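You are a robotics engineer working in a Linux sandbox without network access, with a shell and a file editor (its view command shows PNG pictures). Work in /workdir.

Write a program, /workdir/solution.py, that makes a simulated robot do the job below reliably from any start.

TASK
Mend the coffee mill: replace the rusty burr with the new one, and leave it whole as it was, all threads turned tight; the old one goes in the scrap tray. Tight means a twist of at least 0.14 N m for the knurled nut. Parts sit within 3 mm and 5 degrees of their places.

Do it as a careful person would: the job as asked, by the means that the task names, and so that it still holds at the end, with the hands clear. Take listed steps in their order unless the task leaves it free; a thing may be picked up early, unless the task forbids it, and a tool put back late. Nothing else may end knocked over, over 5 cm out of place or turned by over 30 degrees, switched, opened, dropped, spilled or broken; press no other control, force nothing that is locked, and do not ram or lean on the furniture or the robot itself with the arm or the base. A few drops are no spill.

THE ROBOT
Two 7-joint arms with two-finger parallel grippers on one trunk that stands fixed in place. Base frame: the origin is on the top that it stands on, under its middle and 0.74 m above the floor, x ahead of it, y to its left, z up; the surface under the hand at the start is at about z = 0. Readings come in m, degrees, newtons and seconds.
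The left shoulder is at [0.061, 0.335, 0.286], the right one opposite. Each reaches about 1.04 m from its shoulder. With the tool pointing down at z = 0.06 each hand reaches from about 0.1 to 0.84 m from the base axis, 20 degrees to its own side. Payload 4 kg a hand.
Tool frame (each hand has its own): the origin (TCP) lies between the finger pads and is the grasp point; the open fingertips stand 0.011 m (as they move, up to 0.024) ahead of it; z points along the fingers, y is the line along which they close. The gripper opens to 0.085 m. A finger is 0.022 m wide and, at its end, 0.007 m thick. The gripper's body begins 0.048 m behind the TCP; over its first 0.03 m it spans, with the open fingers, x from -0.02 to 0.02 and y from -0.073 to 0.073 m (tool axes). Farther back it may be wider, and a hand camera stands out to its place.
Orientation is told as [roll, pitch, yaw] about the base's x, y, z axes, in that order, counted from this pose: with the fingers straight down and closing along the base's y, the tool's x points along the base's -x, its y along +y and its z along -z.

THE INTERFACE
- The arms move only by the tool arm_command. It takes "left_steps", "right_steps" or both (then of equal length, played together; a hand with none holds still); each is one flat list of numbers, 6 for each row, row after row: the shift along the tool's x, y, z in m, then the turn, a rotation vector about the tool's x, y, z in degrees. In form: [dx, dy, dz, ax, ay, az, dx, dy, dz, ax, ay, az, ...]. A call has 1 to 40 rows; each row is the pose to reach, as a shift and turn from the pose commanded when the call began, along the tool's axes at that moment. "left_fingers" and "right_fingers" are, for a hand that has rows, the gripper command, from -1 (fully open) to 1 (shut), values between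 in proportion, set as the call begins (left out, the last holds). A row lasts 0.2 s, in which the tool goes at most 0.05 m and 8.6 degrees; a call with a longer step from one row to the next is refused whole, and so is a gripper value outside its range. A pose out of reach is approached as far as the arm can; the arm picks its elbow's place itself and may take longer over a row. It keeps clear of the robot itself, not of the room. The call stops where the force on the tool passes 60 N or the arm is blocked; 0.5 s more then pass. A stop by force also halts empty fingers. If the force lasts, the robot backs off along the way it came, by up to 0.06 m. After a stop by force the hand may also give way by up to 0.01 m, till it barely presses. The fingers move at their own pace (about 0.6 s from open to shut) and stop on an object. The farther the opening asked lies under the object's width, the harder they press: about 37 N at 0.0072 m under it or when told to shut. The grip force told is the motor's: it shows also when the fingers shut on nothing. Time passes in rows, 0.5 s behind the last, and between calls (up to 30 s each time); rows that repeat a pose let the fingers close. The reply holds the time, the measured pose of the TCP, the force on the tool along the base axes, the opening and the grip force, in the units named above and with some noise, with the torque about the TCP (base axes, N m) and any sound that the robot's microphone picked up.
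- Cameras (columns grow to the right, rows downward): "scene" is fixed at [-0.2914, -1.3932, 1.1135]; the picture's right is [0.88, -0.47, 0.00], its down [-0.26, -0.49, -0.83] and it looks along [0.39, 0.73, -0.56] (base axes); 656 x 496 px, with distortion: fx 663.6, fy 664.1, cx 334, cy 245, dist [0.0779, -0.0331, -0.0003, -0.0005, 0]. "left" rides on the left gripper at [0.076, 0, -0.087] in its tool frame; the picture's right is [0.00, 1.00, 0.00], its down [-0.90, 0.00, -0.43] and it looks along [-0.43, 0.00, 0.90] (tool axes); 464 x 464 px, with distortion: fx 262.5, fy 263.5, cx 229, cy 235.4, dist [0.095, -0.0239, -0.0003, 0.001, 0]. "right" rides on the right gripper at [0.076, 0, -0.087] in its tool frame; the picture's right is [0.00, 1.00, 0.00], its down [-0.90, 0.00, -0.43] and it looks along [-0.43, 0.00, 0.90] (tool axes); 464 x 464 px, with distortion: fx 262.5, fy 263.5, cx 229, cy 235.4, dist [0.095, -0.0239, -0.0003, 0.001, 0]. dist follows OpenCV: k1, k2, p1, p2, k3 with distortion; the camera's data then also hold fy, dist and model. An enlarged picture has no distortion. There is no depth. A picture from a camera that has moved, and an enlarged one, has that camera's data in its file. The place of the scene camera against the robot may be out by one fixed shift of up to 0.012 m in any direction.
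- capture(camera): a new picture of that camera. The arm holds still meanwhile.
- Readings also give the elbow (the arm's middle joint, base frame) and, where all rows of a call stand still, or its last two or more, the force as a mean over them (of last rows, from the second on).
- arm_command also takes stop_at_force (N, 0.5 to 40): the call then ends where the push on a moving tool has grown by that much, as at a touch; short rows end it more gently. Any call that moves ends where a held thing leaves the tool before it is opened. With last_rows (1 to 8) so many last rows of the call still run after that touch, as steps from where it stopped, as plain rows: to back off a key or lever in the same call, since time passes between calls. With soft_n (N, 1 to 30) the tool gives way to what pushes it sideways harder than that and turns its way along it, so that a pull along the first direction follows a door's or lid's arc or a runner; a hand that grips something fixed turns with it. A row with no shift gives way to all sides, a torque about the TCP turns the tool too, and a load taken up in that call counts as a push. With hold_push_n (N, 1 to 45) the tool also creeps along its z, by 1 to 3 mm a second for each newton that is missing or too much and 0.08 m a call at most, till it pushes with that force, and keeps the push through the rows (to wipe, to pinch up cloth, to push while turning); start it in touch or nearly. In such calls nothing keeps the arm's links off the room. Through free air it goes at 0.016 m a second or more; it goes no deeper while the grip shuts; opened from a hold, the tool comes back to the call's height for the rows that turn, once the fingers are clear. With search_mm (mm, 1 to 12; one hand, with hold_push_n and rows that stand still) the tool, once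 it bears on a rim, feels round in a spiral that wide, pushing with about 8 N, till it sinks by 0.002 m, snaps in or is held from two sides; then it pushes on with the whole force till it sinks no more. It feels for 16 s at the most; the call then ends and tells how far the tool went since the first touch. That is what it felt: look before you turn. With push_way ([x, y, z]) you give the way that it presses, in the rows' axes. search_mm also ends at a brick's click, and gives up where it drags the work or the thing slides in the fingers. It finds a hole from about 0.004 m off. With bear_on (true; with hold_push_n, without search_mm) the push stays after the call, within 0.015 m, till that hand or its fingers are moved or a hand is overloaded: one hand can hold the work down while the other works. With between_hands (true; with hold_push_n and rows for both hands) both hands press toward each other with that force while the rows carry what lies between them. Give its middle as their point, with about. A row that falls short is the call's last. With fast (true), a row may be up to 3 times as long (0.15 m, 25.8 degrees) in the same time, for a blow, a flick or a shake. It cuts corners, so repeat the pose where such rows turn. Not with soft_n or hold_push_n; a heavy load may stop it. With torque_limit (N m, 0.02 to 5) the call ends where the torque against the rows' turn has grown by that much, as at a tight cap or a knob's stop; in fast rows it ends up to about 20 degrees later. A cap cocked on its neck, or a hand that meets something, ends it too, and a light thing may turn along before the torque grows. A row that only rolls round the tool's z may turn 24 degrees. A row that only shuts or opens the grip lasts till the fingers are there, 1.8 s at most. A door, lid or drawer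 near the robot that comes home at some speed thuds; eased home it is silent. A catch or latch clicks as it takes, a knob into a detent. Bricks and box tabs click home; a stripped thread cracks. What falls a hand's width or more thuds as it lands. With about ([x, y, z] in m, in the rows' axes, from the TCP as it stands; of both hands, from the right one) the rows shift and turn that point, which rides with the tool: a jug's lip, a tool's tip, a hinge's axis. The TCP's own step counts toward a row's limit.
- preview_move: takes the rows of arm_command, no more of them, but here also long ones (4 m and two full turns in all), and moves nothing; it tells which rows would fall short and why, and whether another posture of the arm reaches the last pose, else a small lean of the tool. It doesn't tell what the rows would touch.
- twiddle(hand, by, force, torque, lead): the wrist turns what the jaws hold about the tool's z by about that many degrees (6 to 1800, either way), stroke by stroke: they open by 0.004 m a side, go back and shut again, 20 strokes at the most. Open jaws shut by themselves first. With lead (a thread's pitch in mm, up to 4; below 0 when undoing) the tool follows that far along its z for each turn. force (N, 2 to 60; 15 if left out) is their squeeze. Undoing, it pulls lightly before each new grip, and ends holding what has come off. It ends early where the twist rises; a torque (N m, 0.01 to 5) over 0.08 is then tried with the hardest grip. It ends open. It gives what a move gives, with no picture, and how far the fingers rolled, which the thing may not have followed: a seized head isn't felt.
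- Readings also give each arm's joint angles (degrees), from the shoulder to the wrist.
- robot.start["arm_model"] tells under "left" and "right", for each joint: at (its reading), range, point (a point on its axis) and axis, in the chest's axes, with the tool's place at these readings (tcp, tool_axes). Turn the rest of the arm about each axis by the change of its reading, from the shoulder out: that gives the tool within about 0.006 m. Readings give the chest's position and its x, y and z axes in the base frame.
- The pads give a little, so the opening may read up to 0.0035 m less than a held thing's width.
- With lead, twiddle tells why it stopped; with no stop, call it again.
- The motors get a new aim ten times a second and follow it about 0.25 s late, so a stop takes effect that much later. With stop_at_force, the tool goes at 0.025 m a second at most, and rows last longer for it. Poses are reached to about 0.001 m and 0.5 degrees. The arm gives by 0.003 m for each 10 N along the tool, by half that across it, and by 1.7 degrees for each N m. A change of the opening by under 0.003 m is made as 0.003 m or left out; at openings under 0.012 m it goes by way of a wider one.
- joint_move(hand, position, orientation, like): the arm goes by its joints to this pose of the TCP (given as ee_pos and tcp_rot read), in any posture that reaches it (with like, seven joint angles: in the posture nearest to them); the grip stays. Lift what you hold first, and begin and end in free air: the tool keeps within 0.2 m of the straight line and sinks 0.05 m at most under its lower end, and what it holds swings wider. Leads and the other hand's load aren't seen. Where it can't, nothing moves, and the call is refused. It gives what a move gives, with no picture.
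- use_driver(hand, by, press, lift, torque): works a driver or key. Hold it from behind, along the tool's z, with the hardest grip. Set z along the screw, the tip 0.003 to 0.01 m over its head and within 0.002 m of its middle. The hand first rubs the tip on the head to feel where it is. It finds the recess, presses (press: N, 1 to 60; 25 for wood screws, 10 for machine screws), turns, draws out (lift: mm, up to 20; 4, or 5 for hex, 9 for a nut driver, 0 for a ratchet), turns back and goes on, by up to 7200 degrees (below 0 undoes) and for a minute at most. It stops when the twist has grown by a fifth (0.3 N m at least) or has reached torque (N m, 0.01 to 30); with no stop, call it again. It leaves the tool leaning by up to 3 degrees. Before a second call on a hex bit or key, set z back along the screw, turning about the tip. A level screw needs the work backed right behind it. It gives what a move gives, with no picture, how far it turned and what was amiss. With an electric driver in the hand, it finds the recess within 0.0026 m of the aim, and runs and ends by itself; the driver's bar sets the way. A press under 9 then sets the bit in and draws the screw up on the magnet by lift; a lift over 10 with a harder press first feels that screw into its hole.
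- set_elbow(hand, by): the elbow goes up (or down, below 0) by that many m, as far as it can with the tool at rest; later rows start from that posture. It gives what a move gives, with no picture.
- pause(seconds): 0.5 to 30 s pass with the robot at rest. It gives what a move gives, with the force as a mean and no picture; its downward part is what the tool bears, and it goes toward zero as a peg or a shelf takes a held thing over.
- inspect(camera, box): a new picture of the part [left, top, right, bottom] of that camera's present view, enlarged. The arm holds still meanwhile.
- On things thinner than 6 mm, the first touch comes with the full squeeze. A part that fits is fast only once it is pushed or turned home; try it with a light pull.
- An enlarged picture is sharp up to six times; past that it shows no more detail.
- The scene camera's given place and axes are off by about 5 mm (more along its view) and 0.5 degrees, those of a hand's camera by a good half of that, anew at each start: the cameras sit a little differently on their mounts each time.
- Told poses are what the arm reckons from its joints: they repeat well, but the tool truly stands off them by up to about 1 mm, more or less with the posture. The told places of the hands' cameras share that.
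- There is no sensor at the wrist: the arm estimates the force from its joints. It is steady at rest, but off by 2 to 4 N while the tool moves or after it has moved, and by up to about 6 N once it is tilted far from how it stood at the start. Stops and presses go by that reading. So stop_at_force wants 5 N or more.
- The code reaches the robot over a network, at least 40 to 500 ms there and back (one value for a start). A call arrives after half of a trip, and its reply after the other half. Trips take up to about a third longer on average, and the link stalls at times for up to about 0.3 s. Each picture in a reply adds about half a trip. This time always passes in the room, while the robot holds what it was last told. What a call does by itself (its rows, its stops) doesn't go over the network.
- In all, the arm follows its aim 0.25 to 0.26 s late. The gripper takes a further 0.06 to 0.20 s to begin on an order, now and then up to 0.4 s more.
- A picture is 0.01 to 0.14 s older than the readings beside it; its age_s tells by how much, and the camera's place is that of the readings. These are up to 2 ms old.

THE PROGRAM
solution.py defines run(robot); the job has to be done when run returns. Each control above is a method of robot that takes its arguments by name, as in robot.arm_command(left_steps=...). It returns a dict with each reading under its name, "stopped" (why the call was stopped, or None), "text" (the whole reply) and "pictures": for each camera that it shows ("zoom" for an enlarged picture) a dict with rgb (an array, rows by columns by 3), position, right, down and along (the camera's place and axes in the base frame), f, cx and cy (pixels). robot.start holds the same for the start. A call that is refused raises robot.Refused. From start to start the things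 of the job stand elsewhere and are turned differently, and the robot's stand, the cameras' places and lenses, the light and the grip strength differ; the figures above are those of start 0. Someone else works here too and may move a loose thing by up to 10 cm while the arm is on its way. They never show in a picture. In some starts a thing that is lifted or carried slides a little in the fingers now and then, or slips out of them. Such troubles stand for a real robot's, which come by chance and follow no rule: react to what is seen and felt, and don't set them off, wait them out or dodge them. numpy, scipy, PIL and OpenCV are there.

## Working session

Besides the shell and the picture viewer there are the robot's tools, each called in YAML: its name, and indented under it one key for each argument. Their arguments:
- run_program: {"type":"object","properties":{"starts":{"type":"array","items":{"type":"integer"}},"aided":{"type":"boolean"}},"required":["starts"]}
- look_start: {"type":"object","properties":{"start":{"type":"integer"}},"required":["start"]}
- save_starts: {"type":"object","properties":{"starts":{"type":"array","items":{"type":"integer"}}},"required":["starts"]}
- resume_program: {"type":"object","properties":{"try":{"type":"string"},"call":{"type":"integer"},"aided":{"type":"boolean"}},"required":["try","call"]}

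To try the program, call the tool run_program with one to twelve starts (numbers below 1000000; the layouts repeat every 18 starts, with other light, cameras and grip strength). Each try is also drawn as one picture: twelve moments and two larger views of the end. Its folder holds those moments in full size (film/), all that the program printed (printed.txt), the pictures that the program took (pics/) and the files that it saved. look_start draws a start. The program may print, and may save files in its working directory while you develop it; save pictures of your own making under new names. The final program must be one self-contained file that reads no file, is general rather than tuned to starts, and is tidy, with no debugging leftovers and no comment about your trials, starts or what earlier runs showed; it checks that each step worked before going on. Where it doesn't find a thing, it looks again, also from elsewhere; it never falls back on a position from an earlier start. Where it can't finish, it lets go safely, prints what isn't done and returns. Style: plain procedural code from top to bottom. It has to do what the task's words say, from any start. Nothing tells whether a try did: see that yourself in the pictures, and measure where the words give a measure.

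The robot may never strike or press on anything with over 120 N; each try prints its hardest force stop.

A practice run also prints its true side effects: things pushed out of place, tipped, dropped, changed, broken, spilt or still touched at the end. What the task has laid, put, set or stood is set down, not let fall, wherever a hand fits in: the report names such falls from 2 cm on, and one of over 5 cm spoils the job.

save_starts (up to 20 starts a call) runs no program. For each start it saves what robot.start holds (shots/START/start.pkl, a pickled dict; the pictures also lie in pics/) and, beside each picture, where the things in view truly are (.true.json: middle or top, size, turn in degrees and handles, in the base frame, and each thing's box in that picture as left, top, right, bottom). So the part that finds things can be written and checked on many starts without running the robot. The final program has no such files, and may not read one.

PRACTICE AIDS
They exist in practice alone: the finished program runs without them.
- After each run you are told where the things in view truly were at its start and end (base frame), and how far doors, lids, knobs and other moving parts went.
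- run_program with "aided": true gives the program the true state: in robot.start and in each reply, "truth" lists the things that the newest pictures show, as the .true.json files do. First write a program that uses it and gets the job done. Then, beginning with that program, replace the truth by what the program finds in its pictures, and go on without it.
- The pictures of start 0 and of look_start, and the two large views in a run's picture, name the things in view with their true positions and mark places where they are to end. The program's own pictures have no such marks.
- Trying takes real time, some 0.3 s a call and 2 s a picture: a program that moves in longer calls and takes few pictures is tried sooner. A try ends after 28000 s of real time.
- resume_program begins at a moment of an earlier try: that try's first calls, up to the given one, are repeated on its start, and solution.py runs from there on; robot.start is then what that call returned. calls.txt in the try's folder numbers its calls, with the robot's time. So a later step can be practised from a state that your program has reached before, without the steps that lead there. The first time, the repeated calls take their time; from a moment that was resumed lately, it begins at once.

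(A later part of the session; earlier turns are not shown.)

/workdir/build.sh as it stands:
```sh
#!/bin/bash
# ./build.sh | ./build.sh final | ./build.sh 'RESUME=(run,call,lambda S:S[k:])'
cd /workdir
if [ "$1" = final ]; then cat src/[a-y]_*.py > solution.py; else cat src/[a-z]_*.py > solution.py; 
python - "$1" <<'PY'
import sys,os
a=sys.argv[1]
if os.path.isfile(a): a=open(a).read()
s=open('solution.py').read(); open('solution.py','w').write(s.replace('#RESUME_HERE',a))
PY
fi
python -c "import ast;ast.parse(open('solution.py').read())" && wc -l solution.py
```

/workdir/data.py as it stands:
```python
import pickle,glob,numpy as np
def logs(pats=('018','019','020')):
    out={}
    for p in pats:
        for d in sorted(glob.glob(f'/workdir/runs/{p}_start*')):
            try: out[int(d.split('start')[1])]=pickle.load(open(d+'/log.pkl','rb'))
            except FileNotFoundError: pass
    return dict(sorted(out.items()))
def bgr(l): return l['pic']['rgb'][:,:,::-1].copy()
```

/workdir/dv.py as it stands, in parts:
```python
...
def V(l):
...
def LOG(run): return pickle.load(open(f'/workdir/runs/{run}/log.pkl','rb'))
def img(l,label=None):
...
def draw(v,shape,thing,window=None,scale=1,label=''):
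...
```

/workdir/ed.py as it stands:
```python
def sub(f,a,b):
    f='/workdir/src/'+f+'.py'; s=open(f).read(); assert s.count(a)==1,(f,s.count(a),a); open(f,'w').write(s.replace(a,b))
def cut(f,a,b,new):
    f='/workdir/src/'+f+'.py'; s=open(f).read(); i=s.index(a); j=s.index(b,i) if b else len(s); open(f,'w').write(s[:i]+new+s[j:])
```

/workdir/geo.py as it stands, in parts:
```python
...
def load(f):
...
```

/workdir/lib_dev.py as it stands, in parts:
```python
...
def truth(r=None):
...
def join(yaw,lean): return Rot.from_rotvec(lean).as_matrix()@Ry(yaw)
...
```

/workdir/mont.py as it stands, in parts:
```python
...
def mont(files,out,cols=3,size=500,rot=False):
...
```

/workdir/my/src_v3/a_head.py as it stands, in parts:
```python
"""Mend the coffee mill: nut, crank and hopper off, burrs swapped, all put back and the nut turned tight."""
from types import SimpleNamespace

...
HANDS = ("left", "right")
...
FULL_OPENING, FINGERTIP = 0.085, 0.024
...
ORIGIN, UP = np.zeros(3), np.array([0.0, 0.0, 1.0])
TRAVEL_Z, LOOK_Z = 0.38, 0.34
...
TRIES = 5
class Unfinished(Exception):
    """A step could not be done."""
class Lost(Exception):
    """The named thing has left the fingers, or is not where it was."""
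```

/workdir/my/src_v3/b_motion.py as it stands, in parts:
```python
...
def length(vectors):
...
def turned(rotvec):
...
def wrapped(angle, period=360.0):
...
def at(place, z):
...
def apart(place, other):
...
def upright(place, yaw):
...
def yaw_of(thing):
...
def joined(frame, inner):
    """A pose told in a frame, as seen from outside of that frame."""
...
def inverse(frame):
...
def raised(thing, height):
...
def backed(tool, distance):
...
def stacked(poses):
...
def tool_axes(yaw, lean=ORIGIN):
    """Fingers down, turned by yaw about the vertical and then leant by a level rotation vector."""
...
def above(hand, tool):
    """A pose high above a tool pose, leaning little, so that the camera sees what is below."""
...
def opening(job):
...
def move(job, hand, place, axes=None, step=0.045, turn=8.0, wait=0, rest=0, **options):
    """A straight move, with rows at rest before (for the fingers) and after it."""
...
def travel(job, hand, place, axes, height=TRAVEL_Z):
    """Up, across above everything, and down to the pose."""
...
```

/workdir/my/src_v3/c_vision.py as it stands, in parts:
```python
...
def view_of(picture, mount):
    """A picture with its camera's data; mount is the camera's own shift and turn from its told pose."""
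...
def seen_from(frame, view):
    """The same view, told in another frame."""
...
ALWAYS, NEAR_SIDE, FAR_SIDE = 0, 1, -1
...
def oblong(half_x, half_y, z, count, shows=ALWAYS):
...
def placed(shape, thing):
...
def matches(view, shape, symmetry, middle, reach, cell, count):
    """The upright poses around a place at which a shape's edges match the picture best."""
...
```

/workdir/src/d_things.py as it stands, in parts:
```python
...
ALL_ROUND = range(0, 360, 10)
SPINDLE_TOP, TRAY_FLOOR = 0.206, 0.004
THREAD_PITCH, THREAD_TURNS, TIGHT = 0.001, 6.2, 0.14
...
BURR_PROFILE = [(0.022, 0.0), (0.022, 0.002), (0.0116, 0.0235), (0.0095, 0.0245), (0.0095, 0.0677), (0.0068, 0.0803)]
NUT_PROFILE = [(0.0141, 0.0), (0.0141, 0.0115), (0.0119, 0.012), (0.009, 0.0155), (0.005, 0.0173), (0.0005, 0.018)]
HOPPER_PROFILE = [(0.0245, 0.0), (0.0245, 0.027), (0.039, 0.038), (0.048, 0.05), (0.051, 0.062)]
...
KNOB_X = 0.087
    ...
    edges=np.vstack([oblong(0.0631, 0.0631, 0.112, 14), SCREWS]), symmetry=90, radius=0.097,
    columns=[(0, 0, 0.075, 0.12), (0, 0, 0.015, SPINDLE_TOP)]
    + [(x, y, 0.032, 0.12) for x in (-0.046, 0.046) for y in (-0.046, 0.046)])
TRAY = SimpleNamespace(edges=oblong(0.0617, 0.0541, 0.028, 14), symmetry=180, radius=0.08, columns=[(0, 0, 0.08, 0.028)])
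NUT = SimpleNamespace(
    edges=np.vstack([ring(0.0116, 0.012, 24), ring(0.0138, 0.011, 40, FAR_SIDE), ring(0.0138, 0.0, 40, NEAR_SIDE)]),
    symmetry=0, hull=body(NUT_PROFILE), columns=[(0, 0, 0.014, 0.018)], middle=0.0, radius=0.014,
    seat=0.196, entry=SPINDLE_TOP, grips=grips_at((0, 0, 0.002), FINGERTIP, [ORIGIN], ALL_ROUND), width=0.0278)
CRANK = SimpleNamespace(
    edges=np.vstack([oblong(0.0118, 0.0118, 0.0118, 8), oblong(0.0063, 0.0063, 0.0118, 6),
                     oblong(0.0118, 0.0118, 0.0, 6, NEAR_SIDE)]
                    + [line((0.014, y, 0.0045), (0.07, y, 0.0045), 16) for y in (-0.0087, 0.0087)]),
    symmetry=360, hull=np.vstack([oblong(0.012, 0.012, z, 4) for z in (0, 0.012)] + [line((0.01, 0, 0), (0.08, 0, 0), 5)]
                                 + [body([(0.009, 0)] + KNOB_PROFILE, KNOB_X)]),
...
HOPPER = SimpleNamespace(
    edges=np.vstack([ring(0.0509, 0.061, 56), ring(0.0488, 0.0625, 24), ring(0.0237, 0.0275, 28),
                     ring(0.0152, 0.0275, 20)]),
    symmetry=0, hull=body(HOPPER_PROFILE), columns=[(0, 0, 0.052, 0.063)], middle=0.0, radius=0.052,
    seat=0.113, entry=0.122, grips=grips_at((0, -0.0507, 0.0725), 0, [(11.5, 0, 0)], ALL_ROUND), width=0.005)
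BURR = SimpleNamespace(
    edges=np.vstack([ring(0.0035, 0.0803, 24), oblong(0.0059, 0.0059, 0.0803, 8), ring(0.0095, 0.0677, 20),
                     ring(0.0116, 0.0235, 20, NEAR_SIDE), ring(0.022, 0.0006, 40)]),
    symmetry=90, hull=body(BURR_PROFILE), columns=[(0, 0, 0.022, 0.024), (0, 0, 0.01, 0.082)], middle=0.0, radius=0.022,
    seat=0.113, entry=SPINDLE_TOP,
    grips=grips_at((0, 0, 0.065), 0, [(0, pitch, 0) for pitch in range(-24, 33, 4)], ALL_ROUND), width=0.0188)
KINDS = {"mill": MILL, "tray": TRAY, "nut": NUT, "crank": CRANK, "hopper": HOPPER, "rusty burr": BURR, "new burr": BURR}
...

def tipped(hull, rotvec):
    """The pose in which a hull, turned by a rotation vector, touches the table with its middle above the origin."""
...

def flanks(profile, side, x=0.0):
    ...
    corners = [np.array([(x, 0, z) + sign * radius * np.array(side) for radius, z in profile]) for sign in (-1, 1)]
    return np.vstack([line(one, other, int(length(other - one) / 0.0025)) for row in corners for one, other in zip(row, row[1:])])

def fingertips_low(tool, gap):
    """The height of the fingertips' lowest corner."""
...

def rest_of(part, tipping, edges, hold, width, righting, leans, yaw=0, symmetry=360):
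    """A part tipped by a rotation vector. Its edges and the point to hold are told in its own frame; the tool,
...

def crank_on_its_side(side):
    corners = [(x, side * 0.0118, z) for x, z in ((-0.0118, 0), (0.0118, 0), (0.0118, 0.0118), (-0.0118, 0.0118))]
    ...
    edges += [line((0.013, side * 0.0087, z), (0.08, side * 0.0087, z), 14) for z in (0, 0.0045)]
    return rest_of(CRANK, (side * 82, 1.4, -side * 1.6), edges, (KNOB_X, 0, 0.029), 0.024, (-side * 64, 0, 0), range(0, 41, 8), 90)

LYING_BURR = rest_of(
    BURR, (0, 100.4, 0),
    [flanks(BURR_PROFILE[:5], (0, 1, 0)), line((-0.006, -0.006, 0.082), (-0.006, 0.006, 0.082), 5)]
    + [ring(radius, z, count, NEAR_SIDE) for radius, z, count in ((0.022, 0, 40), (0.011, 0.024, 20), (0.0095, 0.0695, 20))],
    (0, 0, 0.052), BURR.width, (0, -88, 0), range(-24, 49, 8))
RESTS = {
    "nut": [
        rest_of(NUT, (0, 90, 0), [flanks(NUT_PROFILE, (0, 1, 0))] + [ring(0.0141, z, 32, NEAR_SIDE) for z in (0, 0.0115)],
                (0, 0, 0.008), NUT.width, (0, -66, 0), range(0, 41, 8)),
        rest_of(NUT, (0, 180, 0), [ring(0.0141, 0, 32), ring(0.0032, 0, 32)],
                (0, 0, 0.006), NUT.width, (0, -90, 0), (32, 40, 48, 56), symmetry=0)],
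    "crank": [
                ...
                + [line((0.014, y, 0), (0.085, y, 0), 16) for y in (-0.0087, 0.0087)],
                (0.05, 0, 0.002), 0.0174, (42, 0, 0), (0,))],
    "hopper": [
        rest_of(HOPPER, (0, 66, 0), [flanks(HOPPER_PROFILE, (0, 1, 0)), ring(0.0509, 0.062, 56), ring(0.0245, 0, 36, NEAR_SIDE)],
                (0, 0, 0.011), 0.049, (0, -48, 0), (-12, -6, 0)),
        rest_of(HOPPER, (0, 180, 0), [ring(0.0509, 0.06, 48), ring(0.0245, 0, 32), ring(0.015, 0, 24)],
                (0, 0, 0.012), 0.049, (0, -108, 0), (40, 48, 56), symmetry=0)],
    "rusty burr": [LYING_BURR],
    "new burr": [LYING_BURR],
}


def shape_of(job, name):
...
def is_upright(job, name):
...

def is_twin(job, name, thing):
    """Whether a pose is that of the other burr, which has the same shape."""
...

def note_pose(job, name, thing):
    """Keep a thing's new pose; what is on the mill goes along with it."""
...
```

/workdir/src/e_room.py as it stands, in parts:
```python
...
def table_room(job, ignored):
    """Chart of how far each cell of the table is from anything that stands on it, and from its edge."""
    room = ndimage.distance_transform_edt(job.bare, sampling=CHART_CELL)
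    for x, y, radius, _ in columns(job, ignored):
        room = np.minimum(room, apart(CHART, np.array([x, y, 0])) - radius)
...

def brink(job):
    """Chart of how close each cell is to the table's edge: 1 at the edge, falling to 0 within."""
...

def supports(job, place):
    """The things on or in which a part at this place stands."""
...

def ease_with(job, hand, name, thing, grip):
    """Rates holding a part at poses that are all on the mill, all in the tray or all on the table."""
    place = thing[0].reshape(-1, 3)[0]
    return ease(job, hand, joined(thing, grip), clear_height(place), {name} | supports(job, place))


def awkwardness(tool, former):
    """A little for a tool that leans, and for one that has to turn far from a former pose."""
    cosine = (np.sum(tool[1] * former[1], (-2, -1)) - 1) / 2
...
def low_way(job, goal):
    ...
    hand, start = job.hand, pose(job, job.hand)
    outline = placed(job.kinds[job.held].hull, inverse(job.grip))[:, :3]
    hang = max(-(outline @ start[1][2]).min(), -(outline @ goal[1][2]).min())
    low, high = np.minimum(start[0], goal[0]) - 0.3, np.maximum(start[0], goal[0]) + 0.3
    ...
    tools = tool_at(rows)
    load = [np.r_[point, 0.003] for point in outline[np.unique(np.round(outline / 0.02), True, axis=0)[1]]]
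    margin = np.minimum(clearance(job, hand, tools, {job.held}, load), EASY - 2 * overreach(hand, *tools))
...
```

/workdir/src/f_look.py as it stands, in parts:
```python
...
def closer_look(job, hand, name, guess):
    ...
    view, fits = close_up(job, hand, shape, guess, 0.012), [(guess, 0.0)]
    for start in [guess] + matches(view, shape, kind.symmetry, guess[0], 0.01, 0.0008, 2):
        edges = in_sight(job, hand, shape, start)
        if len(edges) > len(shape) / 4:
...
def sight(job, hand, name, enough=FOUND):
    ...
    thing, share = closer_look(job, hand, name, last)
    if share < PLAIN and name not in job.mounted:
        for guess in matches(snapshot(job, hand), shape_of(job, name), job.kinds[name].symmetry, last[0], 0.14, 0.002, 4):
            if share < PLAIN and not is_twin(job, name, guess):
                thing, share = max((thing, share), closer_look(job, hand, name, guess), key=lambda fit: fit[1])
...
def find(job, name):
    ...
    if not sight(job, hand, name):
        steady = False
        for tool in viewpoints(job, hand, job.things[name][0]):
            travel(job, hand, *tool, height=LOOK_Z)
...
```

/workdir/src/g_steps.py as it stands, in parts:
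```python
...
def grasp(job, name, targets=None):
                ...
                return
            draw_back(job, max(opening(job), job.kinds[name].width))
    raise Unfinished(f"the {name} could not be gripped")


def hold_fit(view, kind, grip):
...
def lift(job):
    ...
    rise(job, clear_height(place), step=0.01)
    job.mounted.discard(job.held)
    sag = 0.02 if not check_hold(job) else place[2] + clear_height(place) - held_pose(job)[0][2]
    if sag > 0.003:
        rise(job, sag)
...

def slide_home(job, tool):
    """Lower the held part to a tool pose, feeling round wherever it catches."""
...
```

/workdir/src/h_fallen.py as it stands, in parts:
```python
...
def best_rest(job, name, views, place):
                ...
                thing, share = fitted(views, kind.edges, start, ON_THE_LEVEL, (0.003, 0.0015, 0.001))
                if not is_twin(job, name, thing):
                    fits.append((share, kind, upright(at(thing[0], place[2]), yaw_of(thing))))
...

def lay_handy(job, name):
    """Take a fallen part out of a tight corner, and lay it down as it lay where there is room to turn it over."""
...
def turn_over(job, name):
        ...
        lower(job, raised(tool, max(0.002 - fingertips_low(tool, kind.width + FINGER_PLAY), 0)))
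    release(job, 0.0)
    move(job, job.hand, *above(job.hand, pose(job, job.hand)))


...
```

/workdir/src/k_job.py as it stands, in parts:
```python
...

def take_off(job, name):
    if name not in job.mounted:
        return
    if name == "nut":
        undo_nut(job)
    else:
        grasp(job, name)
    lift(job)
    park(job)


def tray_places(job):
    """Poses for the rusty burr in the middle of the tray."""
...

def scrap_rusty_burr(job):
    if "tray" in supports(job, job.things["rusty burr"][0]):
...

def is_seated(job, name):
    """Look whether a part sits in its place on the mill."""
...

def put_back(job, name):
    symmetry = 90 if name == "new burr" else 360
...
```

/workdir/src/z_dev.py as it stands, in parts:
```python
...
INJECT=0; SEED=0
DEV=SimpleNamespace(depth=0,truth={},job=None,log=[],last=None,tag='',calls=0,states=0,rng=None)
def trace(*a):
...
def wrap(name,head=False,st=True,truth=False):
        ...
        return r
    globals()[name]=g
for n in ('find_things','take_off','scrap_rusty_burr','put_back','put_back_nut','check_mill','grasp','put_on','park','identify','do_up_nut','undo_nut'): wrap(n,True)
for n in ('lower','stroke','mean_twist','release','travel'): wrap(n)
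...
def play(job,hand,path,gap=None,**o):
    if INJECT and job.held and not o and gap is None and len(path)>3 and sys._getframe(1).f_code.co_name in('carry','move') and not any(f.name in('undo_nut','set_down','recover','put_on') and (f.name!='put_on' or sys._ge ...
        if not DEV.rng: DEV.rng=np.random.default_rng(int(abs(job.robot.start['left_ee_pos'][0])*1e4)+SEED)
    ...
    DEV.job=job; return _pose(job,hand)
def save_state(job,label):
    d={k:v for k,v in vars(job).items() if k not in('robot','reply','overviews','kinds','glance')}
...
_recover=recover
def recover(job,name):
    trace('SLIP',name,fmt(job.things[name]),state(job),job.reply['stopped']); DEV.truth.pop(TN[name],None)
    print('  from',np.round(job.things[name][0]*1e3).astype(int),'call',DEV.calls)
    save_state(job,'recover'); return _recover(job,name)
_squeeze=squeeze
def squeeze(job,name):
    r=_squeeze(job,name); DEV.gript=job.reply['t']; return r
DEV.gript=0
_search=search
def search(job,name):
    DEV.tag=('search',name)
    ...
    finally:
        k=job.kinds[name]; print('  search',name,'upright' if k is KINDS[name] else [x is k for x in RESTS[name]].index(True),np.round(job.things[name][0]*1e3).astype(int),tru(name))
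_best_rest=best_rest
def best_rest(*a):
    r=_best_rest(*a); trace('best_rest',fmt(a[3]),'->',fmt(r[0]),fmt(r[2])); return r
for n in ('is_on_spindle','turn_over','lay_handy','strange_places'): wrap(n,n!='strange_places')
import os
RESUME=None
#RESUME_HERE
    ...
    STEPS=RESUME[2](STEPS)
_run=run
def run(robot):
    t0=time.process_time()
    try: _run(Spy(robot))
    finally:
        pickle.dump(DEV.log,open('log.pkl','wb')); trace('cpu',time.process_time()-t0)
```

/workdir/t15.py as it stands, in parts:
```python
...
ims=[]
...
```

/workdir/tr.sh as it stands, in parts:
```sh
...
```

resume_program:
  try: "runs/035_start4"
  call: 102
  aided: true

```text
start 4: the program ran to its end; ended at 296 s after 67 calls; force stops 0; side effects: none; picture: runs/036_start4/film.png
truly, at the start (base frame, m): coffee mill middle [0.161, 0.084, 0.103], turned -123.0 degrees; grounds drawer middle [0.146, 0.094, 0.044], turned -123.0 degrees; new burr middle [0.299, -0.022, 0.041], turned -102.0 degrees; copper hopper middle [0.161, 0.084, 0.144], turned -123.0 degrees; mill crank middle [0.138, 0.047, 0.201], turned -123.0 degrees; knurled nut middle [0.161, 0.084, 0.205], turned -123.0 degrees; rusty burr middle [0.161, 0.084, 0.154], turned -123.0 degrees; handmill scrap top [0.79, -0.03, 0.004], turned -10.0 degrees; leaflet middle [0.471, -0.127, 0.133], turned -90.0 degrees; stoneware weight middle [0.345, 0.353, 0.013], turned -90.0 degrees; screw lid middle [0.255, 0.425, 0.022], turned -90.0 degrees
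truly, at the end (base frame, m): coffee mill middle [0.161, 0.084, 0.103], turned -123.0 degrees; grounds drawer middle [0.146, 0.094, 0.044], turned -123.0 degrees; new burr middle [0.299, -0.022, 0.041], turned -102.0 degrees; copper hopper middle [0.35, 0.2, 0.031], turned -38.0 degrees; mill crank middle [0.27, -0.16, 0.019], turned -60.0 degrees; knurled nut middle [0.339, 0.219, 0.037], turned -115.0 degrees; rusty burr middle [0.161, 0.084, 0.154], turned -122.0 degrees; handmill scrap top [0.79, -0.03, 0.004], turned -10.0 degrees; stoneware weight middle [0.345, 0.353, 0.013], turned -90.0 degrees; screw lid middle [0.255, 0.425, 0.022], turned -90.0 degrees; press grid middle [0.36, 0.44, 0.016], turned -90.0 degrees; jar of red cabbage middle [0.295, 0.56, 0.07], turned -90.0 degrees; leaflet middle [0.471, -0.127, 0.133], turned -90.0 degrees
gripped ([0.18, 0.1, 0.151], 136)
up0 ([0.18, 0.1, 0.17], 137)
up1 ([0.18, 0.1, 0.19], 138)
up2 ([0.179, 0.1, 0.209], 138)
up3 ([0.179, 0.1, 0.23], 138)
up4 ([0.179, 0.1, 0.249], 138)
up5 ([0.179, 0.1, 0.269], 138)
parked ([0.339, 0.219, 0.037], 142)
The mill is mended; its nut took a twist of 0.00 N m.
```

```bash
cd /workdir && cp -r src my/src_v4 && python - <<'E'
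from ed import *
# things
sub('d_things','SPINDLE_TOP, TRAY_FLOOR = 0.206, 0.004','SPINDLE_TOP, PLATE, TRAY_FLOOR = 0.206, 0.113, 0.004')
sub('d_things','''    columns=[(0, 0, 0.075, 0.12), (0, 0, 0.015, SPINDLE_TOP)]
    + [(x, y, 0.032, 0.12) for x''','''    columns=[(0, 0, 0.075, PLATE), (0, 0, 0.015, SPINDLE_TOP)]
    + [(x, y, 0.032, PLATE) for x''')
sub('d_things','''TRAY = SimpleNamespace(edges=oblong(0.0617, 0.0541, 0.028, 14), symmetry=180, radius=0.08, columns=[(0, 0, 0.08, 0.028)])
''','''TRAY = SimpleNamespace(
    edges=oblong(0.0617, 0.0541, 0.028, 14), symmetry=180, radius=0.08,
    columns=[(0, 0, 0.056, TRAY_FLOOR)] + [(x, y, 0.004, z) for x, y, z in oblong(0.06, 0.052, 0.028, 5)[:, :3]])
''')
sub('d_things','seat=0.113, entry=0.122','seat=PLATE, entry=0.122')
sub('d_things','seat=0.113, entry=SPINDLE_TOP','seat=PLATE, entry=SPINDLE_TOP')
cut('d_things','def rest_of(','def crank_on_its_side','''def rest_of(part, tipping, edges, holds, width, righting, leans, yaw=0, symmetry=360):
    """A part tipped by a rotation vector. Its edges and the points to hold are told in its own frame; the tool,
    at a yaw, leans against the righting turn by one of the leans."""
    frame = tipped(part.hull, tipping)
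    hull, edges = placed(part.hull, frame), placed(np.vstack(edges), frame)
    edges = edges[(edges[:, 6] == ALWAYS) | (edges[:, 6] * np.cross(edges[:, 3:6], frame[1][:, 2])[:, 2] > 0.3)]
    edges[:, 6] = ALWAYS
    radius, pivot = length(hull[:, :2]).max(), np.array(righting) / length(righting)
    grips = [backed((frame[0] + frame[1] @ hold, tool_axes(yaw + half, -lean * pivot)), FINGERTIP - 0.007)
             for hold in holds for half in (0, 180) for lean in leans]
    return SimpleNamespace(
        edges=edges, symmetry=symmetry, hull=hull, columns=[(x, y, 0.004, z) for x, y, z in thinned(hull)],
        middle=0.0, radius=radius, width=width, righted=tipped(hull, righting),
        grips=stacked([raised(grip, max(0.002 - fingertips_low(grip, width), 0)) for grip in grips]))


''')
sub('d_things','edges, (KNOB_X, 0, 0.029), 0.024,','edges, [(KNOB_X, 0, 0.029)], 0.024,')
sub('d_things','(0, 0, 0.052), BURR.width','[(0, 0, z) for z in (0.052, 0.038, 0.064)], BURR.width')
sub('d_things','(0, 0, 0.008), NUT.width','[(0, 0, 0.008)], NUT.width')
sub('d_things','(0, 0, 0.006), NUT.width','[(0, 0, 0.006)], NUT.width')
sub('d_things','(0.05, 0, 0.002), 0.0174','[(0.05, 0, 0.002)], 0.0174')
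sub('d_things','(0, 0, 0.011), 0.049','[(0, 0, 0.011)], 0.049')
sub('d_things','(0, 0, 0.012), 0.049','[(0, 0, 0.012)], 0.049')
sub('d_things','def tipped(','''def thinned(hull):
    """Some points of a hull, spread evenly over it."""
    return hull[np.unique(np.round(hull[:, :3] / 0.02), True, axis=0)[1], :3]


def tipped(''')
sub('d_things','''    "new burr": [LYING_BURR],
}
''','''    "new burr": [LYING_BURR],
}
LOST = SimpleNamespace(columns=[(0, 0, 0.08, 0.0)])
''')
cut('d_things','def is_twin(','def note_pose(','''def note_loss(job, name, place):
    """Keep that a part is somewhere about a place."""
    job.kinds[name], job.things[name] = LOST, upright(at(place, 0), yaw_of(job.things[name]))
    job.mounted.discard(name)
    job.done.discard(name)


''')
# room
sub('e_room','''    outline = placed(job.kinds[job.held].hull, inverse(job.grip))[:, :3]
''','''    outline = placed(job.kinds[job.held].hull, inverse(job.grip))[:, :3]
''')
sub('e_room','outline[np.unique(np.round(outline / 0.02), True, axis=0)[1]]]','thinned(outline)]')
sub('e_room','def brink(','''def is_vacant(job, name, place):
    """Whether a thing can be at a place, given what else is known to stand on the table."""
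    if job.gaps is None or place[2] > 0.1:
        return True
    return charted(table_room(job, {name, "tray", job.held} | job.mounted), place[None])[0] > -0.005


def brink(''')
sub('e_room','''    room = ndimage.distance_transform_edt(job.bare, sampling=CHART_CELL)
''','''    room = (ndimage.distance_transform_edt(job.bare) - ndimage.distance_transform_edt(~job.bare)) * CHART_CELL
''')
cut('e_room','def supports(','def awkwardness','''def ease_with(job, hand, name, thing, grip):
    """Rates holding a part at poses that are either all on the spindle or all elsewhere."""
    place = thing[0].reshape(-1, 3)[0]
    on_spindle = apart(place, job.things["mill"][0]) < 0.006
    return ease(job, hand, joined(thing, grip), clear_height(place), {name} | ({"mill"} | job.mounted if on_spindle else set()))


''')
sub('f_look','not is_twin(job, name, guess)','is_vacant(job, name, guess[0])')
# steps
sub('g_steps','''    job.mounted.discard(job.held)
    sag''','''    job.mounted.discard(job.held)
    job.done.discard(job.held)
    sag''')
sub('g_steps','''def slide_home(''','''def take_off(job, name):
    """Take a part from where it is and stand it aside."""
    if name == "nut" and name in job.mounted:
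        undo_nut(job)
    else:
        grasp(job, name)
    lift(job)
    park(job)


def slide_home(''')
# fallen
sub('h_fallen','if not is_twin(job, name, thing):','if share > FOUND and is_vacant(job, name, thing[0]):')
cut('h_fallen','def search(','def lay_handy(','''def empty_hopper(job, name):
    """Tip the hopper low over the table, so that a part in its bowl rolls out, and stand it aside."""
    if "crank" in job.mounted:
        take_off(job, "crank")
    grasp(job, "hopper")
    lift(job)
    places, cost = parking_places(job, "hopper", job.things["mill"][0])
    tipping = ORIGIN, turned((-105, 0, 0))
    room = ease(job, job.hand, joined(joined(raised(places, 0.048), job.grip), tipping), 0, {"hopper"})
    carry(job, raised(best_of(job, places, cost - 2 * room)[1], 0.048))
    tool = pose(job, job.hand)
    move(job, job.hand, *joined(tool, tipping), rest=4)
    move(job, job.hand, *tool)
    job.hopper_emptied = True
    note_loss(job, name, tool[0])
    park(job)


def search(job, name):
    """Find a lost part and how it lies: on the mill, in the tray, or wherever the table is newly covered."""
    near, mill = job.things[name][0], job.things["mill"][0]
    if apart(near, mill) < 0.2 and is_on_spindle(job, name):
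        return
    ledges = [raised(job.things["tray"], TRAY_FLOOR)[0]] + [at(mill, PLATE)] * ("hopper" not in job.mounted)
    in_bowl = name in ("nut", "crank") and apart(near, job.things["hopper"][0]) < 0.15 and not job.hopper_emptied
    size = max(kind.radius for kind in RESTS[name])
    views, visited, fits, surveyed, place = [], [], [], False, near
    while place is not None and len(visited) < 14:
        plain, enlarged = views_of(job, place, size + 0.045)
        views += plain
        visited.append(place)
        fits.append((*best_rest(job, name, enlarged, place), plain[0]))
        share, kind, thing, glance = max(fits, key=lambda fit: fit[0])
        if share > (SURE if len(visited) < 4 else FOUND):
            job.kinds[name], job.things[name], job.glance = kind, turned_least(job, name, kind, thing), glance
            return
        if in_bowl and len(visited) == 3:
            return empty_hopper(job, name)
        while True:
            places = [place for place in strange_places(job, name, views) + ledges
                      if min(length(place - other) for other in visited) > 0.025
                      and any(viewpoints(job, hand, place) for hand in HANDS)]
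            if places or surveyed:
                break
            views, surveyed = views + survey(job, 0), True
        place = min(places, key=lambda place: apart(place, near), default=None)
    if not is_on_spindle(job, name):
        raise Unfinished(f"the {name} is nowhere to be seen")


def make_room(job, name):
    """Stand aside those parts that keep the hands from a fallen one."""
    for other in ("hopper", "crank", "new burr", "nut"):
        in_the_way = other != name and other not in job.mounted and apart(job.things[other][0], job.things[name][0]) < 0.13
        if in_the_way and is_upright(job, other) and best_grip(job, name)[0] < -0.005:
            take_off(job, other)


def find_again(job, name):
    search(job, name)
    if job.kinds[name] is not LOST:
        make_room(job, name)


''')
sub('h_fallen','''    release(job, 0.0)
    move(job, job.hand, *above(job.hand, pose(job, job.hand)))
''','''    release(job, 0.0)
    note_loss(job, name, job.things[name][0])
''')
cut('h_fallen','\n\ndef recover(',None,'')
cut('k_job','def take_off(','def tray_places','')
cut('k_job','def scrap_rusty_burr(','def is_seated','''def is_in_tray(job):
    return np.all(np.abs(joined(inverse(job.things["tray"]), job.things["rusty burr"])[0]) < (0.055, 0.047, 0.01))


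def scrap_rusty_burr(job):
    """Set the rusty burr down in the tray; one that has fallen in is set down anew if the fingers can get at it."""
    if not is_in_tray(job) or best_grip(job, "rusty burr")[0] > -0.005:
        grasp(job, "rusty burr", tray_places(job))
        lift(job)
        for _ in range(TRIES):
            carry(job, raised(best_of(job, tray_places(job))[1], CARRY_HEIGHT))
            if find(job, "tray") and set_down(job, best_of(job, tray_places(job))[1]):
                break
        else:
            raise Unfinished("the rusty burr does not go into the tray")
    if is_in_tray(job):
        job.done.add("rusty burr")


''')
cut('k_job','def put_back(',None,'''def point_crank(job):
    """Turn the crank, and the burr with it, to where it pointed before."""
    for _ in range(3):
        error = wrapped(yaw_of(seat_of(job, "crank")) - yaw_of(job.things["crank"]))
        if abs(error) < 1.5:
            break
        grasp(job, "crank", turns_of(seat_of(job, "crank"), 360))
        roll(job, error)
        release(job, CRANK.seat)
        find(job, "crank")


def put_back(job, name):
    """One try at bringing a part into its place on the mill."""
    symmetry = 90 if name == "new burr" else 360
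    if name == "crank" and name not in job.mounted:
        take_turn(job, best_hand(job, [job.things["mill"][0]]))
        travel(job, job.hand, *viewpoints(job, job.hand, job.things["mill"][0])[0], height=LOOK_Z)
        find(job, "new burr")
    grasp(job, name, turns_of(seat_of(job, name), symmetry))
    lift(job)
    if put_on(job, symmetry, KINDS[name].seat):
        release(job, KINDS[name].seat)
        if is_seated(job, name):
            if name == "crank":
                point_crank(job)
            job.done.add(name)


def put_back_nut(job):
    """One try at setting the nut on its thread and turning it tight."""
    grasp(job, "nut", turns_of(seat_of(job, "nut"), 0))
    if "nut" not in job.mounted or job.nut_turns >= THREAD_TURNS:
        lift(job)
        if not put_on(job, 0, NUT.seat + THREAD_PITCH * THREAD_TURNS):
            return
        job.nut_turns = THREAD_TURNS
    job.twist = do_up_nut(job)
    job.done.add("nut")


def check_mill(job):
    """See that the nut is down and that the hopper has stayed in its place."""
    for name in ("nut", "hopper"):
        if not any(is_seated(job, name) for _ in range(3)):
            raise Unfinished(f"the {name} does not sit in its place")
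    job.done.add("mill")


def steps_left(job):
    """What is still to do, in order: the words for each step, its function, and the part that this takes."""
    parts = ("new burr", "hopper", "crank", "nut")
    steps = [("find the things", find_things)] * (job.gaps is None)
    steps += [(f"find the {name} again", find_again, name) for name in ("rusty burr", *parts) if job.kinds[name] is LOST]
    steps += [(f"stand the {name} up", turn_over, name) for name in parts if any(job.kinds[name] is rest for rest in RESTS[name])]
    if "rusty burr" in job.mounted:
        steps += [(f"take off the {name}", take_off, name) for name in parts[::-1] if name in job.mounted]
    ends = [("rusty burr", "put the rusty burr in the scrap tray", scrap_rusty_burr)]
    ends += [(name, f"put on the {name}", put_back, name) for name in parts[:-1]]
    ends += [("nut", "put on the nut and turn it tight", put_back_nut), ("mill", "check the mill", check_mill)]
    return steps + [step for name, *step in ends if name not in job.done]


def new_job(robot):
    job = SimpleNamespace(robot=robot, reply=robot.start, hand=None, held=None, grip=None, gaps=None, things={},
                          kinds=dict(KINDS), mounted={"nut", "crank", "hopper", "rusty burr"}, done=set(),
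                          nut_turns=0.0, hopper_emptied=False, calibrated=set(), eyes={}, overviews=[])
    for hand in HANDS:
        job.eyes[hand] = seen_from(pose(job, hand), view_of(robot.start["pictures"][hand], np.zeros(6)))
    return job


def do_step(job, step, *arguments):
    """Do a step; a part that gets lost on the way is noted, to be found again first."""
    try:
        step(job, *arguments)
    except Lost as loss:
        name = str(loss)
        if job.held or name not in RESTS:
            raise Unfinished(f"the {name} is not to be seen") from loss
        print(f"The {name} has slipped away; looking for it.")
        note_loss(job, name, job.things[name][0])
        job.hopper_emptied = False
        draw_back(job, opening(job))


def stand_back(job):
    travel(job, job.hand, *survey_pose(job.hand, *SURVEY[-1]))


def let_go(job):
    """Set down whatever the hand holds, and take the hand away."""
    try:
        if job.held and job.held not in job.mounted:
            park(job)
        if job.hand:
            job.held = None
            draw_back(job, opening(job))
            stand_back(job)
    except (Unfinished, Lost, job.robot.Refused) as trouble:
        print(f"The hand stays where it is: {trouble}.")


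def run(robot):
    job, begun = new_job(robot), Counter()
    try:
        while steps_left(job):
            words, *step = steps_left(job)[0]
            begun[words] += 1
            if begun[words] > 2 * TRIES:
                raise Unfinished(f"all tries to {words} have failed")
            do_step(job, *step)
        stand_back(job)
        print(f"The mill is mended; its nut took a twist of {job.twist:.2f} N m.")
    except (Unfinished, robot.Refused) as trouble:
        print(f"Stopped: {trouble}. Not done: {'; '.join(step[0] for step in steps_left(job)) or 'take the hand away'}.")
        let_go(job)
''')
sub('a_head','from types import','from collections import Counter\nfrom types import')
# dev
cut('z_dev','def save_state(','_squeeze=squeeze','''def kind_no(n,k): return 'lost' if k is LOST else 'up' if k is KINDS[n] else [x is k for x in RESTS[n]].index(True)
def save_state(job,label):
    d={k:v for k,v in vars(job).items() if k not in('robot','reply','overviews','kinds','glance')}
    d['rests']={n:kind_no(n,k) for n,k in job.kinds.items() if k is not KINDS[n]}
    pickle.dump(d,open(f'state_{DEV.calls}.pkl','wb')); trace('STATE',DEV.calls,label)
_do_step=do_step
def do_step(job,step,*a):
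    save_state(job,(step.__name__,a))
    if DEV.first: f,DEV.first=DEV.first,None; return _do_step(job,f)
    if UNTIL and UNTIL(job): raise SystemExit
    return _do_step(job,step,*a)
_note_loss=note_loss
def note_loss(job,name,place):
    trace('SLIP',name,fmt(job.things[name]),state(job),job.reply['stopped']); DEV.truth.pop(TN[name],None)
    print('  from',np.round(place*1e3).astype(int),'call',DEV.calls); _note_loss(job,name,place)
''')
cut('z_dev',"        k=job.kinds[name]; print(","_best_rest=","        print('  search',name,kind_no(name,job.kinds[name]),np.round(job.things[name][0]*1e3).astype(int),tru(name))\n")
sub('z_dev',"'lay_handy',","'lay_handy','empty_hopper',")
sub('z_dev',"for n in ('find_things','take_off','scrap_rusty_burr','put_back','put_back_nut','check_mill','grasp'","for n in ('find_things','take_off','scrap_rusty_burr','put_back','put_back_nut','check_mill','grasp'")
sub('z_dev',"rng=None)","rng=None,first=None)")
sub('z_dev',"    globals()[name]=g","    g.__name__=name; globals()[name]=g")
cut('z_dev','RESUME=None','_run=run','''RESUME=None; UNTIL=None
#RESUME_HERE
if RESUME:
    def new_job(robot):
        job=SimpleNamespace(**{'done':set(),'hopper_emptied':False,'twist':0,**pickle.load(open(f'/workdir/{RESUME[0]}/state_{RESUME[1]}.pkl','rb'))},robot=robot,reply=robot.start,overviews=[],kinds=dict(KINDS))
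        job.kinds.update({n:LOST if i=='lost' else RESTS[n][i] for n,i in getattr(job,'rests',{}).items()})
        DEV.calls=RESUME[1]; DEV.job=job; DEV.first=RESUME[2] if RESUME[2:] else None
        if 'left_ee_pos' not in job.reply: DEV.calls+=1; job.reply=robot.r.pause(seconds=0.5)
        job.glance=snapshot(job,job.hand) if job.hand else None
        return job
''')
sub('z_dev',"    try: _run(Spy(robot))\n","    try: _run(Spy(robot))\n    except SystemExit: pass\n")
sub('z_dev',"f.name in('undo_nut','set_down','recover','put_on')","f.name in('undo_nut','set_down','empty_hopper','turn_over','put_on')")
E
cat > my/exp5.py <<'E'
def go(job): raise Lost('nut')
RESUME=("runs/035_start4",102,go); UNTIL=lambda job: is_upright(job,'nut')
E
./build.sh my/exp5.py; grep -n "supports" src/*.py; python - <<'E'
exec(open('/workdir/dv.py').read())
g=HOPPER.grips[0][0],HOPPER.grips[1][0]
t=joined(g,(ORIGIN,turned((-105,0,0)))); h=joined(t,inverse(g)); print(np.round(t[1],2),placed(HOPPER.hull,h)[:,2].min()+0.048, h[1][:,2])
print([len(k.columns) for r in RESTS.values() for k in r])
E
```

```text
1751 solution.py
[[-1.    0.    0.  ]
 [ 0.   -0.45  0.89]
 [ 0.    0.89  0.45]] 0.12292782222568976 [ 0.         -0.96592583 -0.25881905]
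[6, 9, 24, 24, 21, 47, 40, 16, 16]
```

```bash
cd /workdir && sed -i 's/turned((-105, 0, 0))/turned((105, 0, 0))/' src/h_fallen.py && ./build.sh my/exp5.py && python - <<'E'
exec(open('/workdir/dv.py').read())
g=HOPPER.grips[0][0],HOPPER.grips[1][0]
t=joined(g,(ORIGIN,turned((105,0,0)))); h=joined(t,inverse(g)); print(np.round(t[1],2),placed(HOPPER.hull,h)[:,2].min()+0.048, h[1][:,2])
E
```

```text
1751 solution.py
[[-1.    0.    0.  ]
 [ 0.   -0.06 -1.  ]
 [ 0.   -1.    0.06]] 0.024982943439978214 [ 0.          0.96592583 -0.25881905]
```

resume_program:
  try: "runs/035_start4"
  call: 102
  aided: true

```text
start 4: the program ran to its end; ended at 487 s after 164 calls; force stops 0; side effects: none; picture: runs/037_start4/film.png
truly, at the start (base frame, m): coffee mill middle [0.161, 0.084, 0.103], turned -123.0 degrees; grounds drawer middle [0.146, 0.094, 0.044], turned -123.0 degrees; new burr middle [0.299, -0.022, 0.041], turned -102.0 degrees; copper hopper middle [0.161, 0.084, 0.144], turned -123.0 degrees; mill crank middle [0.138, 0.047, 0.201], turned -123.0 degrees; knurled nut middle [0.161, 0.084, 0.205], turned -123.0 degrees; rusty burr middle [0.161, 0.084, 0.154], turned -123.0 degrees; handmill scrap top [0.79, -0.03, 0.004], turned -10.0 degrees; leaflet middle [0.471, -0.127, 0.133], turned -90.0 degrees; stoneware weight middle [0.345, 0.353, 0.013], turned -90.0 degrees; screw lid middle [0.255, 0.425, 0.022], turned -90.0 degrees
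truly, at the end (base frame, m): coffee mill middle [0.161, 0.084, 0.103], turned -123.0 degrees; grounds drawer middle [0.146, 0.094, 0.044], turned -123.0 degrees; new burr middle [0.299, -0.022, 0.041], turned -102.0 degrees; copper hopper middle [0.231, 0.28, 0.031], turned 60.0 degrees; mill crank middle [0.291, -0.161, 0.019], turned -60.0 degrees; knurled nut middle [0.376, 0.19, 0.009], turned -35.0 degrees; rusty burr middle [0.161, 0.084, 0.154], turned -122.0 degrees
The nut has slipped away; looking for it.
  from [210 135 215] call 103
  from [378 209 119] call 182
  search nut lost [378 209   0]  | true 374,167 z[0.0, 0.018] y114.0 t180
  search nut 1 [373 167   0]  | true 374,167 z[0.0, 0.018] y114.0 t180
  from [439 180   0] call 216
  search nut 0 [429 171   0]  | true 430,171 z[-0.004, 0.031] y-90.0 t90
Stopped: the nut could not be gripped. Not done: stand the nut up; put the rusty burr in the scrap tray; put on the new burr; put on the hopper; put on the crank; put on the nut and turn it tight; check the mill.
```

```bash
cd /workdir && ./tr.sh 037_start4 "STATE 2[2-9]" 40 | cut -c1-175; grep STATE runs/037_start4/trace.txt | tail -4; python t15.py 037_start4:-1,-2,-4,-6,-8,-10,-12,-14
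```

```text
STATE 224 ('turn_over', ('nut',))
> turn_over [nut]
  > grasp [nut [arr arr]]
    . closer_look [nut P(429.3,171.3,0.0 y-0.7)] -> [P(423.4,171.3,0.0 y179.3) 0.7630]   | true 430,171 z[-0.004, 0.031] y-90.0 t90
    . closer_look [nut P(423.4,171.3,0.0 y179.3)] -> [P(429.8,171.3,0.0 y0.0) 0.7202]   | true 430,171 z[-0.004, 0.031] y-90.0 t90
    . closer_look [nut P(429.8,171.3,0.0 y0.0)] -> [P(429.8,171.3,0.0 y-0.3) 0.7734]   | true 430,171 z[-0.004, 0.031] y-90.0 t90
    . lower [T(428.8,171.3,31.1 y180 l0.0)] -> 0.0002  t=454.0 r T(429.1,171.2,31.3 y180 l0.0) F[0.6, -2.6, 2.1] o0.0459 g0.0
    . closer_look [nut P(429.8,171.3,0.0 y-0.3)] -> [P(435.9,171.4,0.0 y178.0) 0.0184]   | true 376,190 z[0.0, 0.018] y-35.0 t0
    . closer_look [nut P(373.8,197.3,0.0 y120.0)] -> [P(371.5,191.8,0.0 y164.8) 0.4885]   | true 376,190 z[0.0, 0.018] y-35.0 t0
    . closer_look [nut P(567.8,77.3,0.0 y10.0)] -> [P(569.7,78.2,0.0 y4.6) 0.3291]   | true 376,190 z[0.0, 0.018] y-35.0 t0
    . closer_look [nut P(371.5,191.8,0.0 y164.8)] -> [P(380.3,190.0,0.0 y0.2) 0.5208]   | true 376,190 z[0.0, 0.018] y-35.0 t0
    . closer_look [nut P(261.5,113.8,0.0 y-80.0)] -> [P(261.5,113.8,0.0 y-80.0) 0.0000]   | true 376,190 z[0.0, 0.018] y-35.0 t0
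    . closer_look [nut P(313.5,307.8,0.0 y60.0)] -> [P(313.5,307.8,0.0 y60.0) 0.0000]   | true 376,190 z[0.0, 0.018] y-35.0 t0
    . closer_look [nut P(263.5,131.8,0.0 y-100.0)] -> [P(263.5,131.8,0.0 y-100.0) 0.0000]   | true 376,190 z[0.0, 0.018] y-35.0 t0
    . closer_look [nut P(369.5,193.8,0.0 y140.0)] -> [P(377.3,194.4,0.0 y67.8) 0.4259]   | true 376,190 z[0.0, 0.018] y-35.0 t0
    ! grasp Unfinished('the nut could not be gripped')
  ! turn_over Unfinished('the nut could not be gripped')
cpu 26.420102658
STATE 194 ('find_again', ('nut',))
STATE 202 ('turn_over', ('nut',))
STATE 216 ('find_again', ('nut',))
STATE 224 ('turn_over', ('nut',))
```

View /workdir/my/a.png

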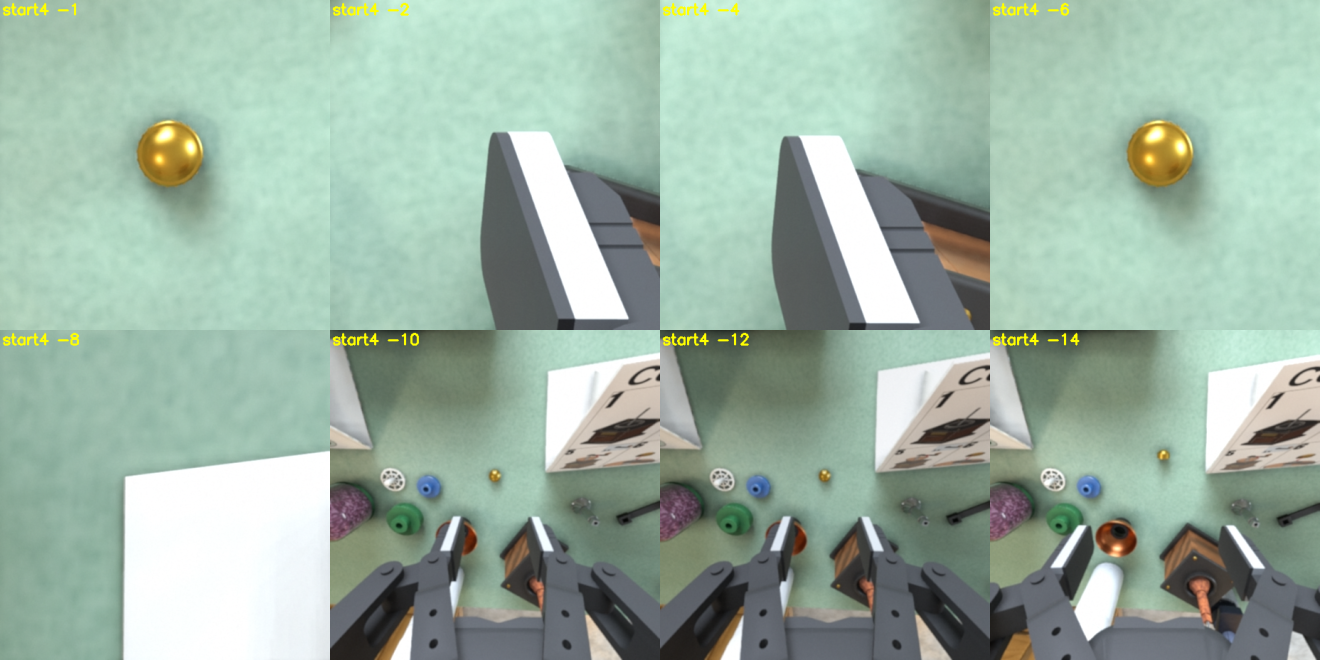

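```bash
cd /workdir && grep -A22 'STATE 224' runs/037_start4/trace.txt | grep '#' | tr -d '\n'; python - <<'E'
from dv import *
L=LOG('037_start4'); ims=[]
I=[l for l in L if l['tag'][:1]==('closer_look',) and l['call']=='inspect' and l['tag'][-1]=='nut' and 440<l['t']<455]
for l in I:
    v=V(l); k=RESTS['nut'][0]; print(l['n'],l['t'],l['opening'])
    ims.append(draw(v,k.edges,l['things']['nut'],label=str(l['n'])))
print([(l['n'],l['t'],l['opening']) for l in L if 450<l['t']<465])
ims.append(img(I[-1]))
mont.mont(ims,'my/a.png',4,330)
E
grep ' 45[0-9]\.' runs/037_start4/calls.txt
```

```text
      #58 capture      #59 inspect      #60 capture      #61 inspect      #62 capture      #63 inspect      #64 capture      #65 inspect      #66 capture      #67 inspect61 442.4 0.0847
63 447.7 0.0847
[(64, 463.9, 0.0455), (65, 463.9, 0.0455), (66, 463.9, 0.0455), (67, 463.9, 0.0455), (68, 463.9, 0.0455)]
240 450.3 s arm_command
241 451.3 s arm_command
242 454.0 s arm_command
243 455.7 s arm_command
244 457.0 s arm_command
245 458.4 s arm_command
```

View /workdir/my/a.png

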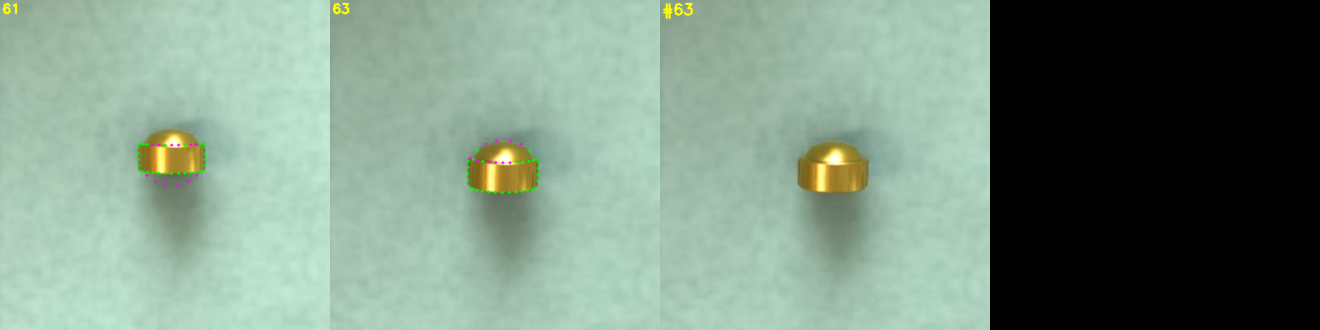

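```bash
cd /workdir && python - <<'E'
from ed import *
sub('d_things','(0.009, 0.0155), (0.005, 0.0173), (0.0005, 0.018)]','(0.0085, 0.015), (0.0045, 0.017), (0.0005, 0.0175)]')
sub('d_things','int(length(other - one) / 0.0025)','int(length(other - one) / 0.0018)')
sub('f_look','''    for start in [guess] + matches(view, shape, kind.symmetry, guess[0], 0.01, 0.0008, 2):
''','''    for start in [guess] + (matches(view, shape, kind.symmetry, guess[0], 0.01, 0.0008, 2) if is_upright(job, name) else []):
''')
sub('f_look','''    if share < PLAIN and name not in job.mounted:
''','''    if share < PLAIN and name not in job.mounted and is_upright(job, name):
''')
sub('f_look','''        steady = False
        for tool in viewpoints(job, hand, job.things[name][0]):''','''        steady = False
        for tool in viewpoints(job, hand, job.things[name][0]):''')
sub('g_steps','''            draw_back(job, max(opening(job), job.kinds[name].width))
''','''            draw_back(job, max(opening(job), job.kinds[name].width))
            if not is_upright(job, name):
                raise Lost(name)
''')
sub('z_dev','''r=_squeeze(job,name); DEV.gript''','''r=_squeeze(job,name); (r or trace('  squeeze failed',opening(job))); DEV.gript''')
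E
cat > my/exp5.py <<'E'
RESUME=("runs/037_start4",224); UNTIL=lambda job: is_upright(job,'nut')
E
./build.sh my/exp5.py;  python t7.py "032_start8:new burr:2" "025_start2:rusty burr:0" 2>&1 | tail -3
```

```text
1752 solution.py
  File "sol", line 1346, in best_rest
  File "sol", line 686, in is_vacant
AttributeError: 'types.SimpleNamespace' object has no attribute 'gaps'
```

resume_program:
  try: "runs/037_start4"
  call: 224
  aided: true

```text
start 4: the program ran to its end; ended at 475 s after 29 calls; force stops 0; side effects: none; picture: runs/038_start4/film.png
truly, at the start (base frame, m): coffee mill middle [0.161, 0.084, 0.103], turned -123.0 degrees; grounds drawer middle [0.146, 0.094, 0.044], turned -123.0 degrees; new burr middle [0.299, -0.022, 0.041], turned -102.0 degrees; copper hopper middle [0.161, 0.084, 0.144], turned -123.0 degrees; mill crank middle [0.138, 0.047, 0.201], turned -123.0 degrees; knurled nut middle [0.161, 0.084, 0.205], turned -123.0 degrees; rusty burr middle [0.161, 0.084, 0.154], turned -123.0 degrees; handmill scrap top [0.79, -0.03, 0.004], turned -10.0 degrees; leaflet middle [0.471, -0.127, 0.133], turned -90.0 degrees; stoneware weight middle [0.345, 0.353, 0.013], turned -90.0 degrees; screw lid middle [0.255, 0.425, 0.022], turned -90.0 degrees
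truly, at the end (base frame, m): coffee mill middle [0.161, 0.084, 0.103], turned -123.0 degrees; grounds drawer middle [0.146, 0.094, 0.044], turned -123.0 degrees; new burr middle [0.299, -0.022, 0.041], turned -102.0 degrees; copper hopper middle [0.231, 0.28, 0.031], turned 60.0 degrees; mill crank middle [0.291, -0.161, 0.019], turned -60.0 degrees; knurled nut middle [0.376, 0.19, 0.009], turned -35.0 degrees; rusty burr middle [0.161, 0.084, 0.154], turned -122.0 degrees; stoneware weight middle [0.345, 0.353, 0.013], turned -90.0 degrees; screw lid middle [0.255, 0.425, 0.022], turned -90.0 degrees; press grid middle [0.36, 0.44, 0.016], turned -90.0 degrees
The nut has slipped away; looking for it.
  from [430 172   0] call 236
  search nut up [375 191   0]  | true 376,190 z[0.0, 0.018] y-35.0 t0
```

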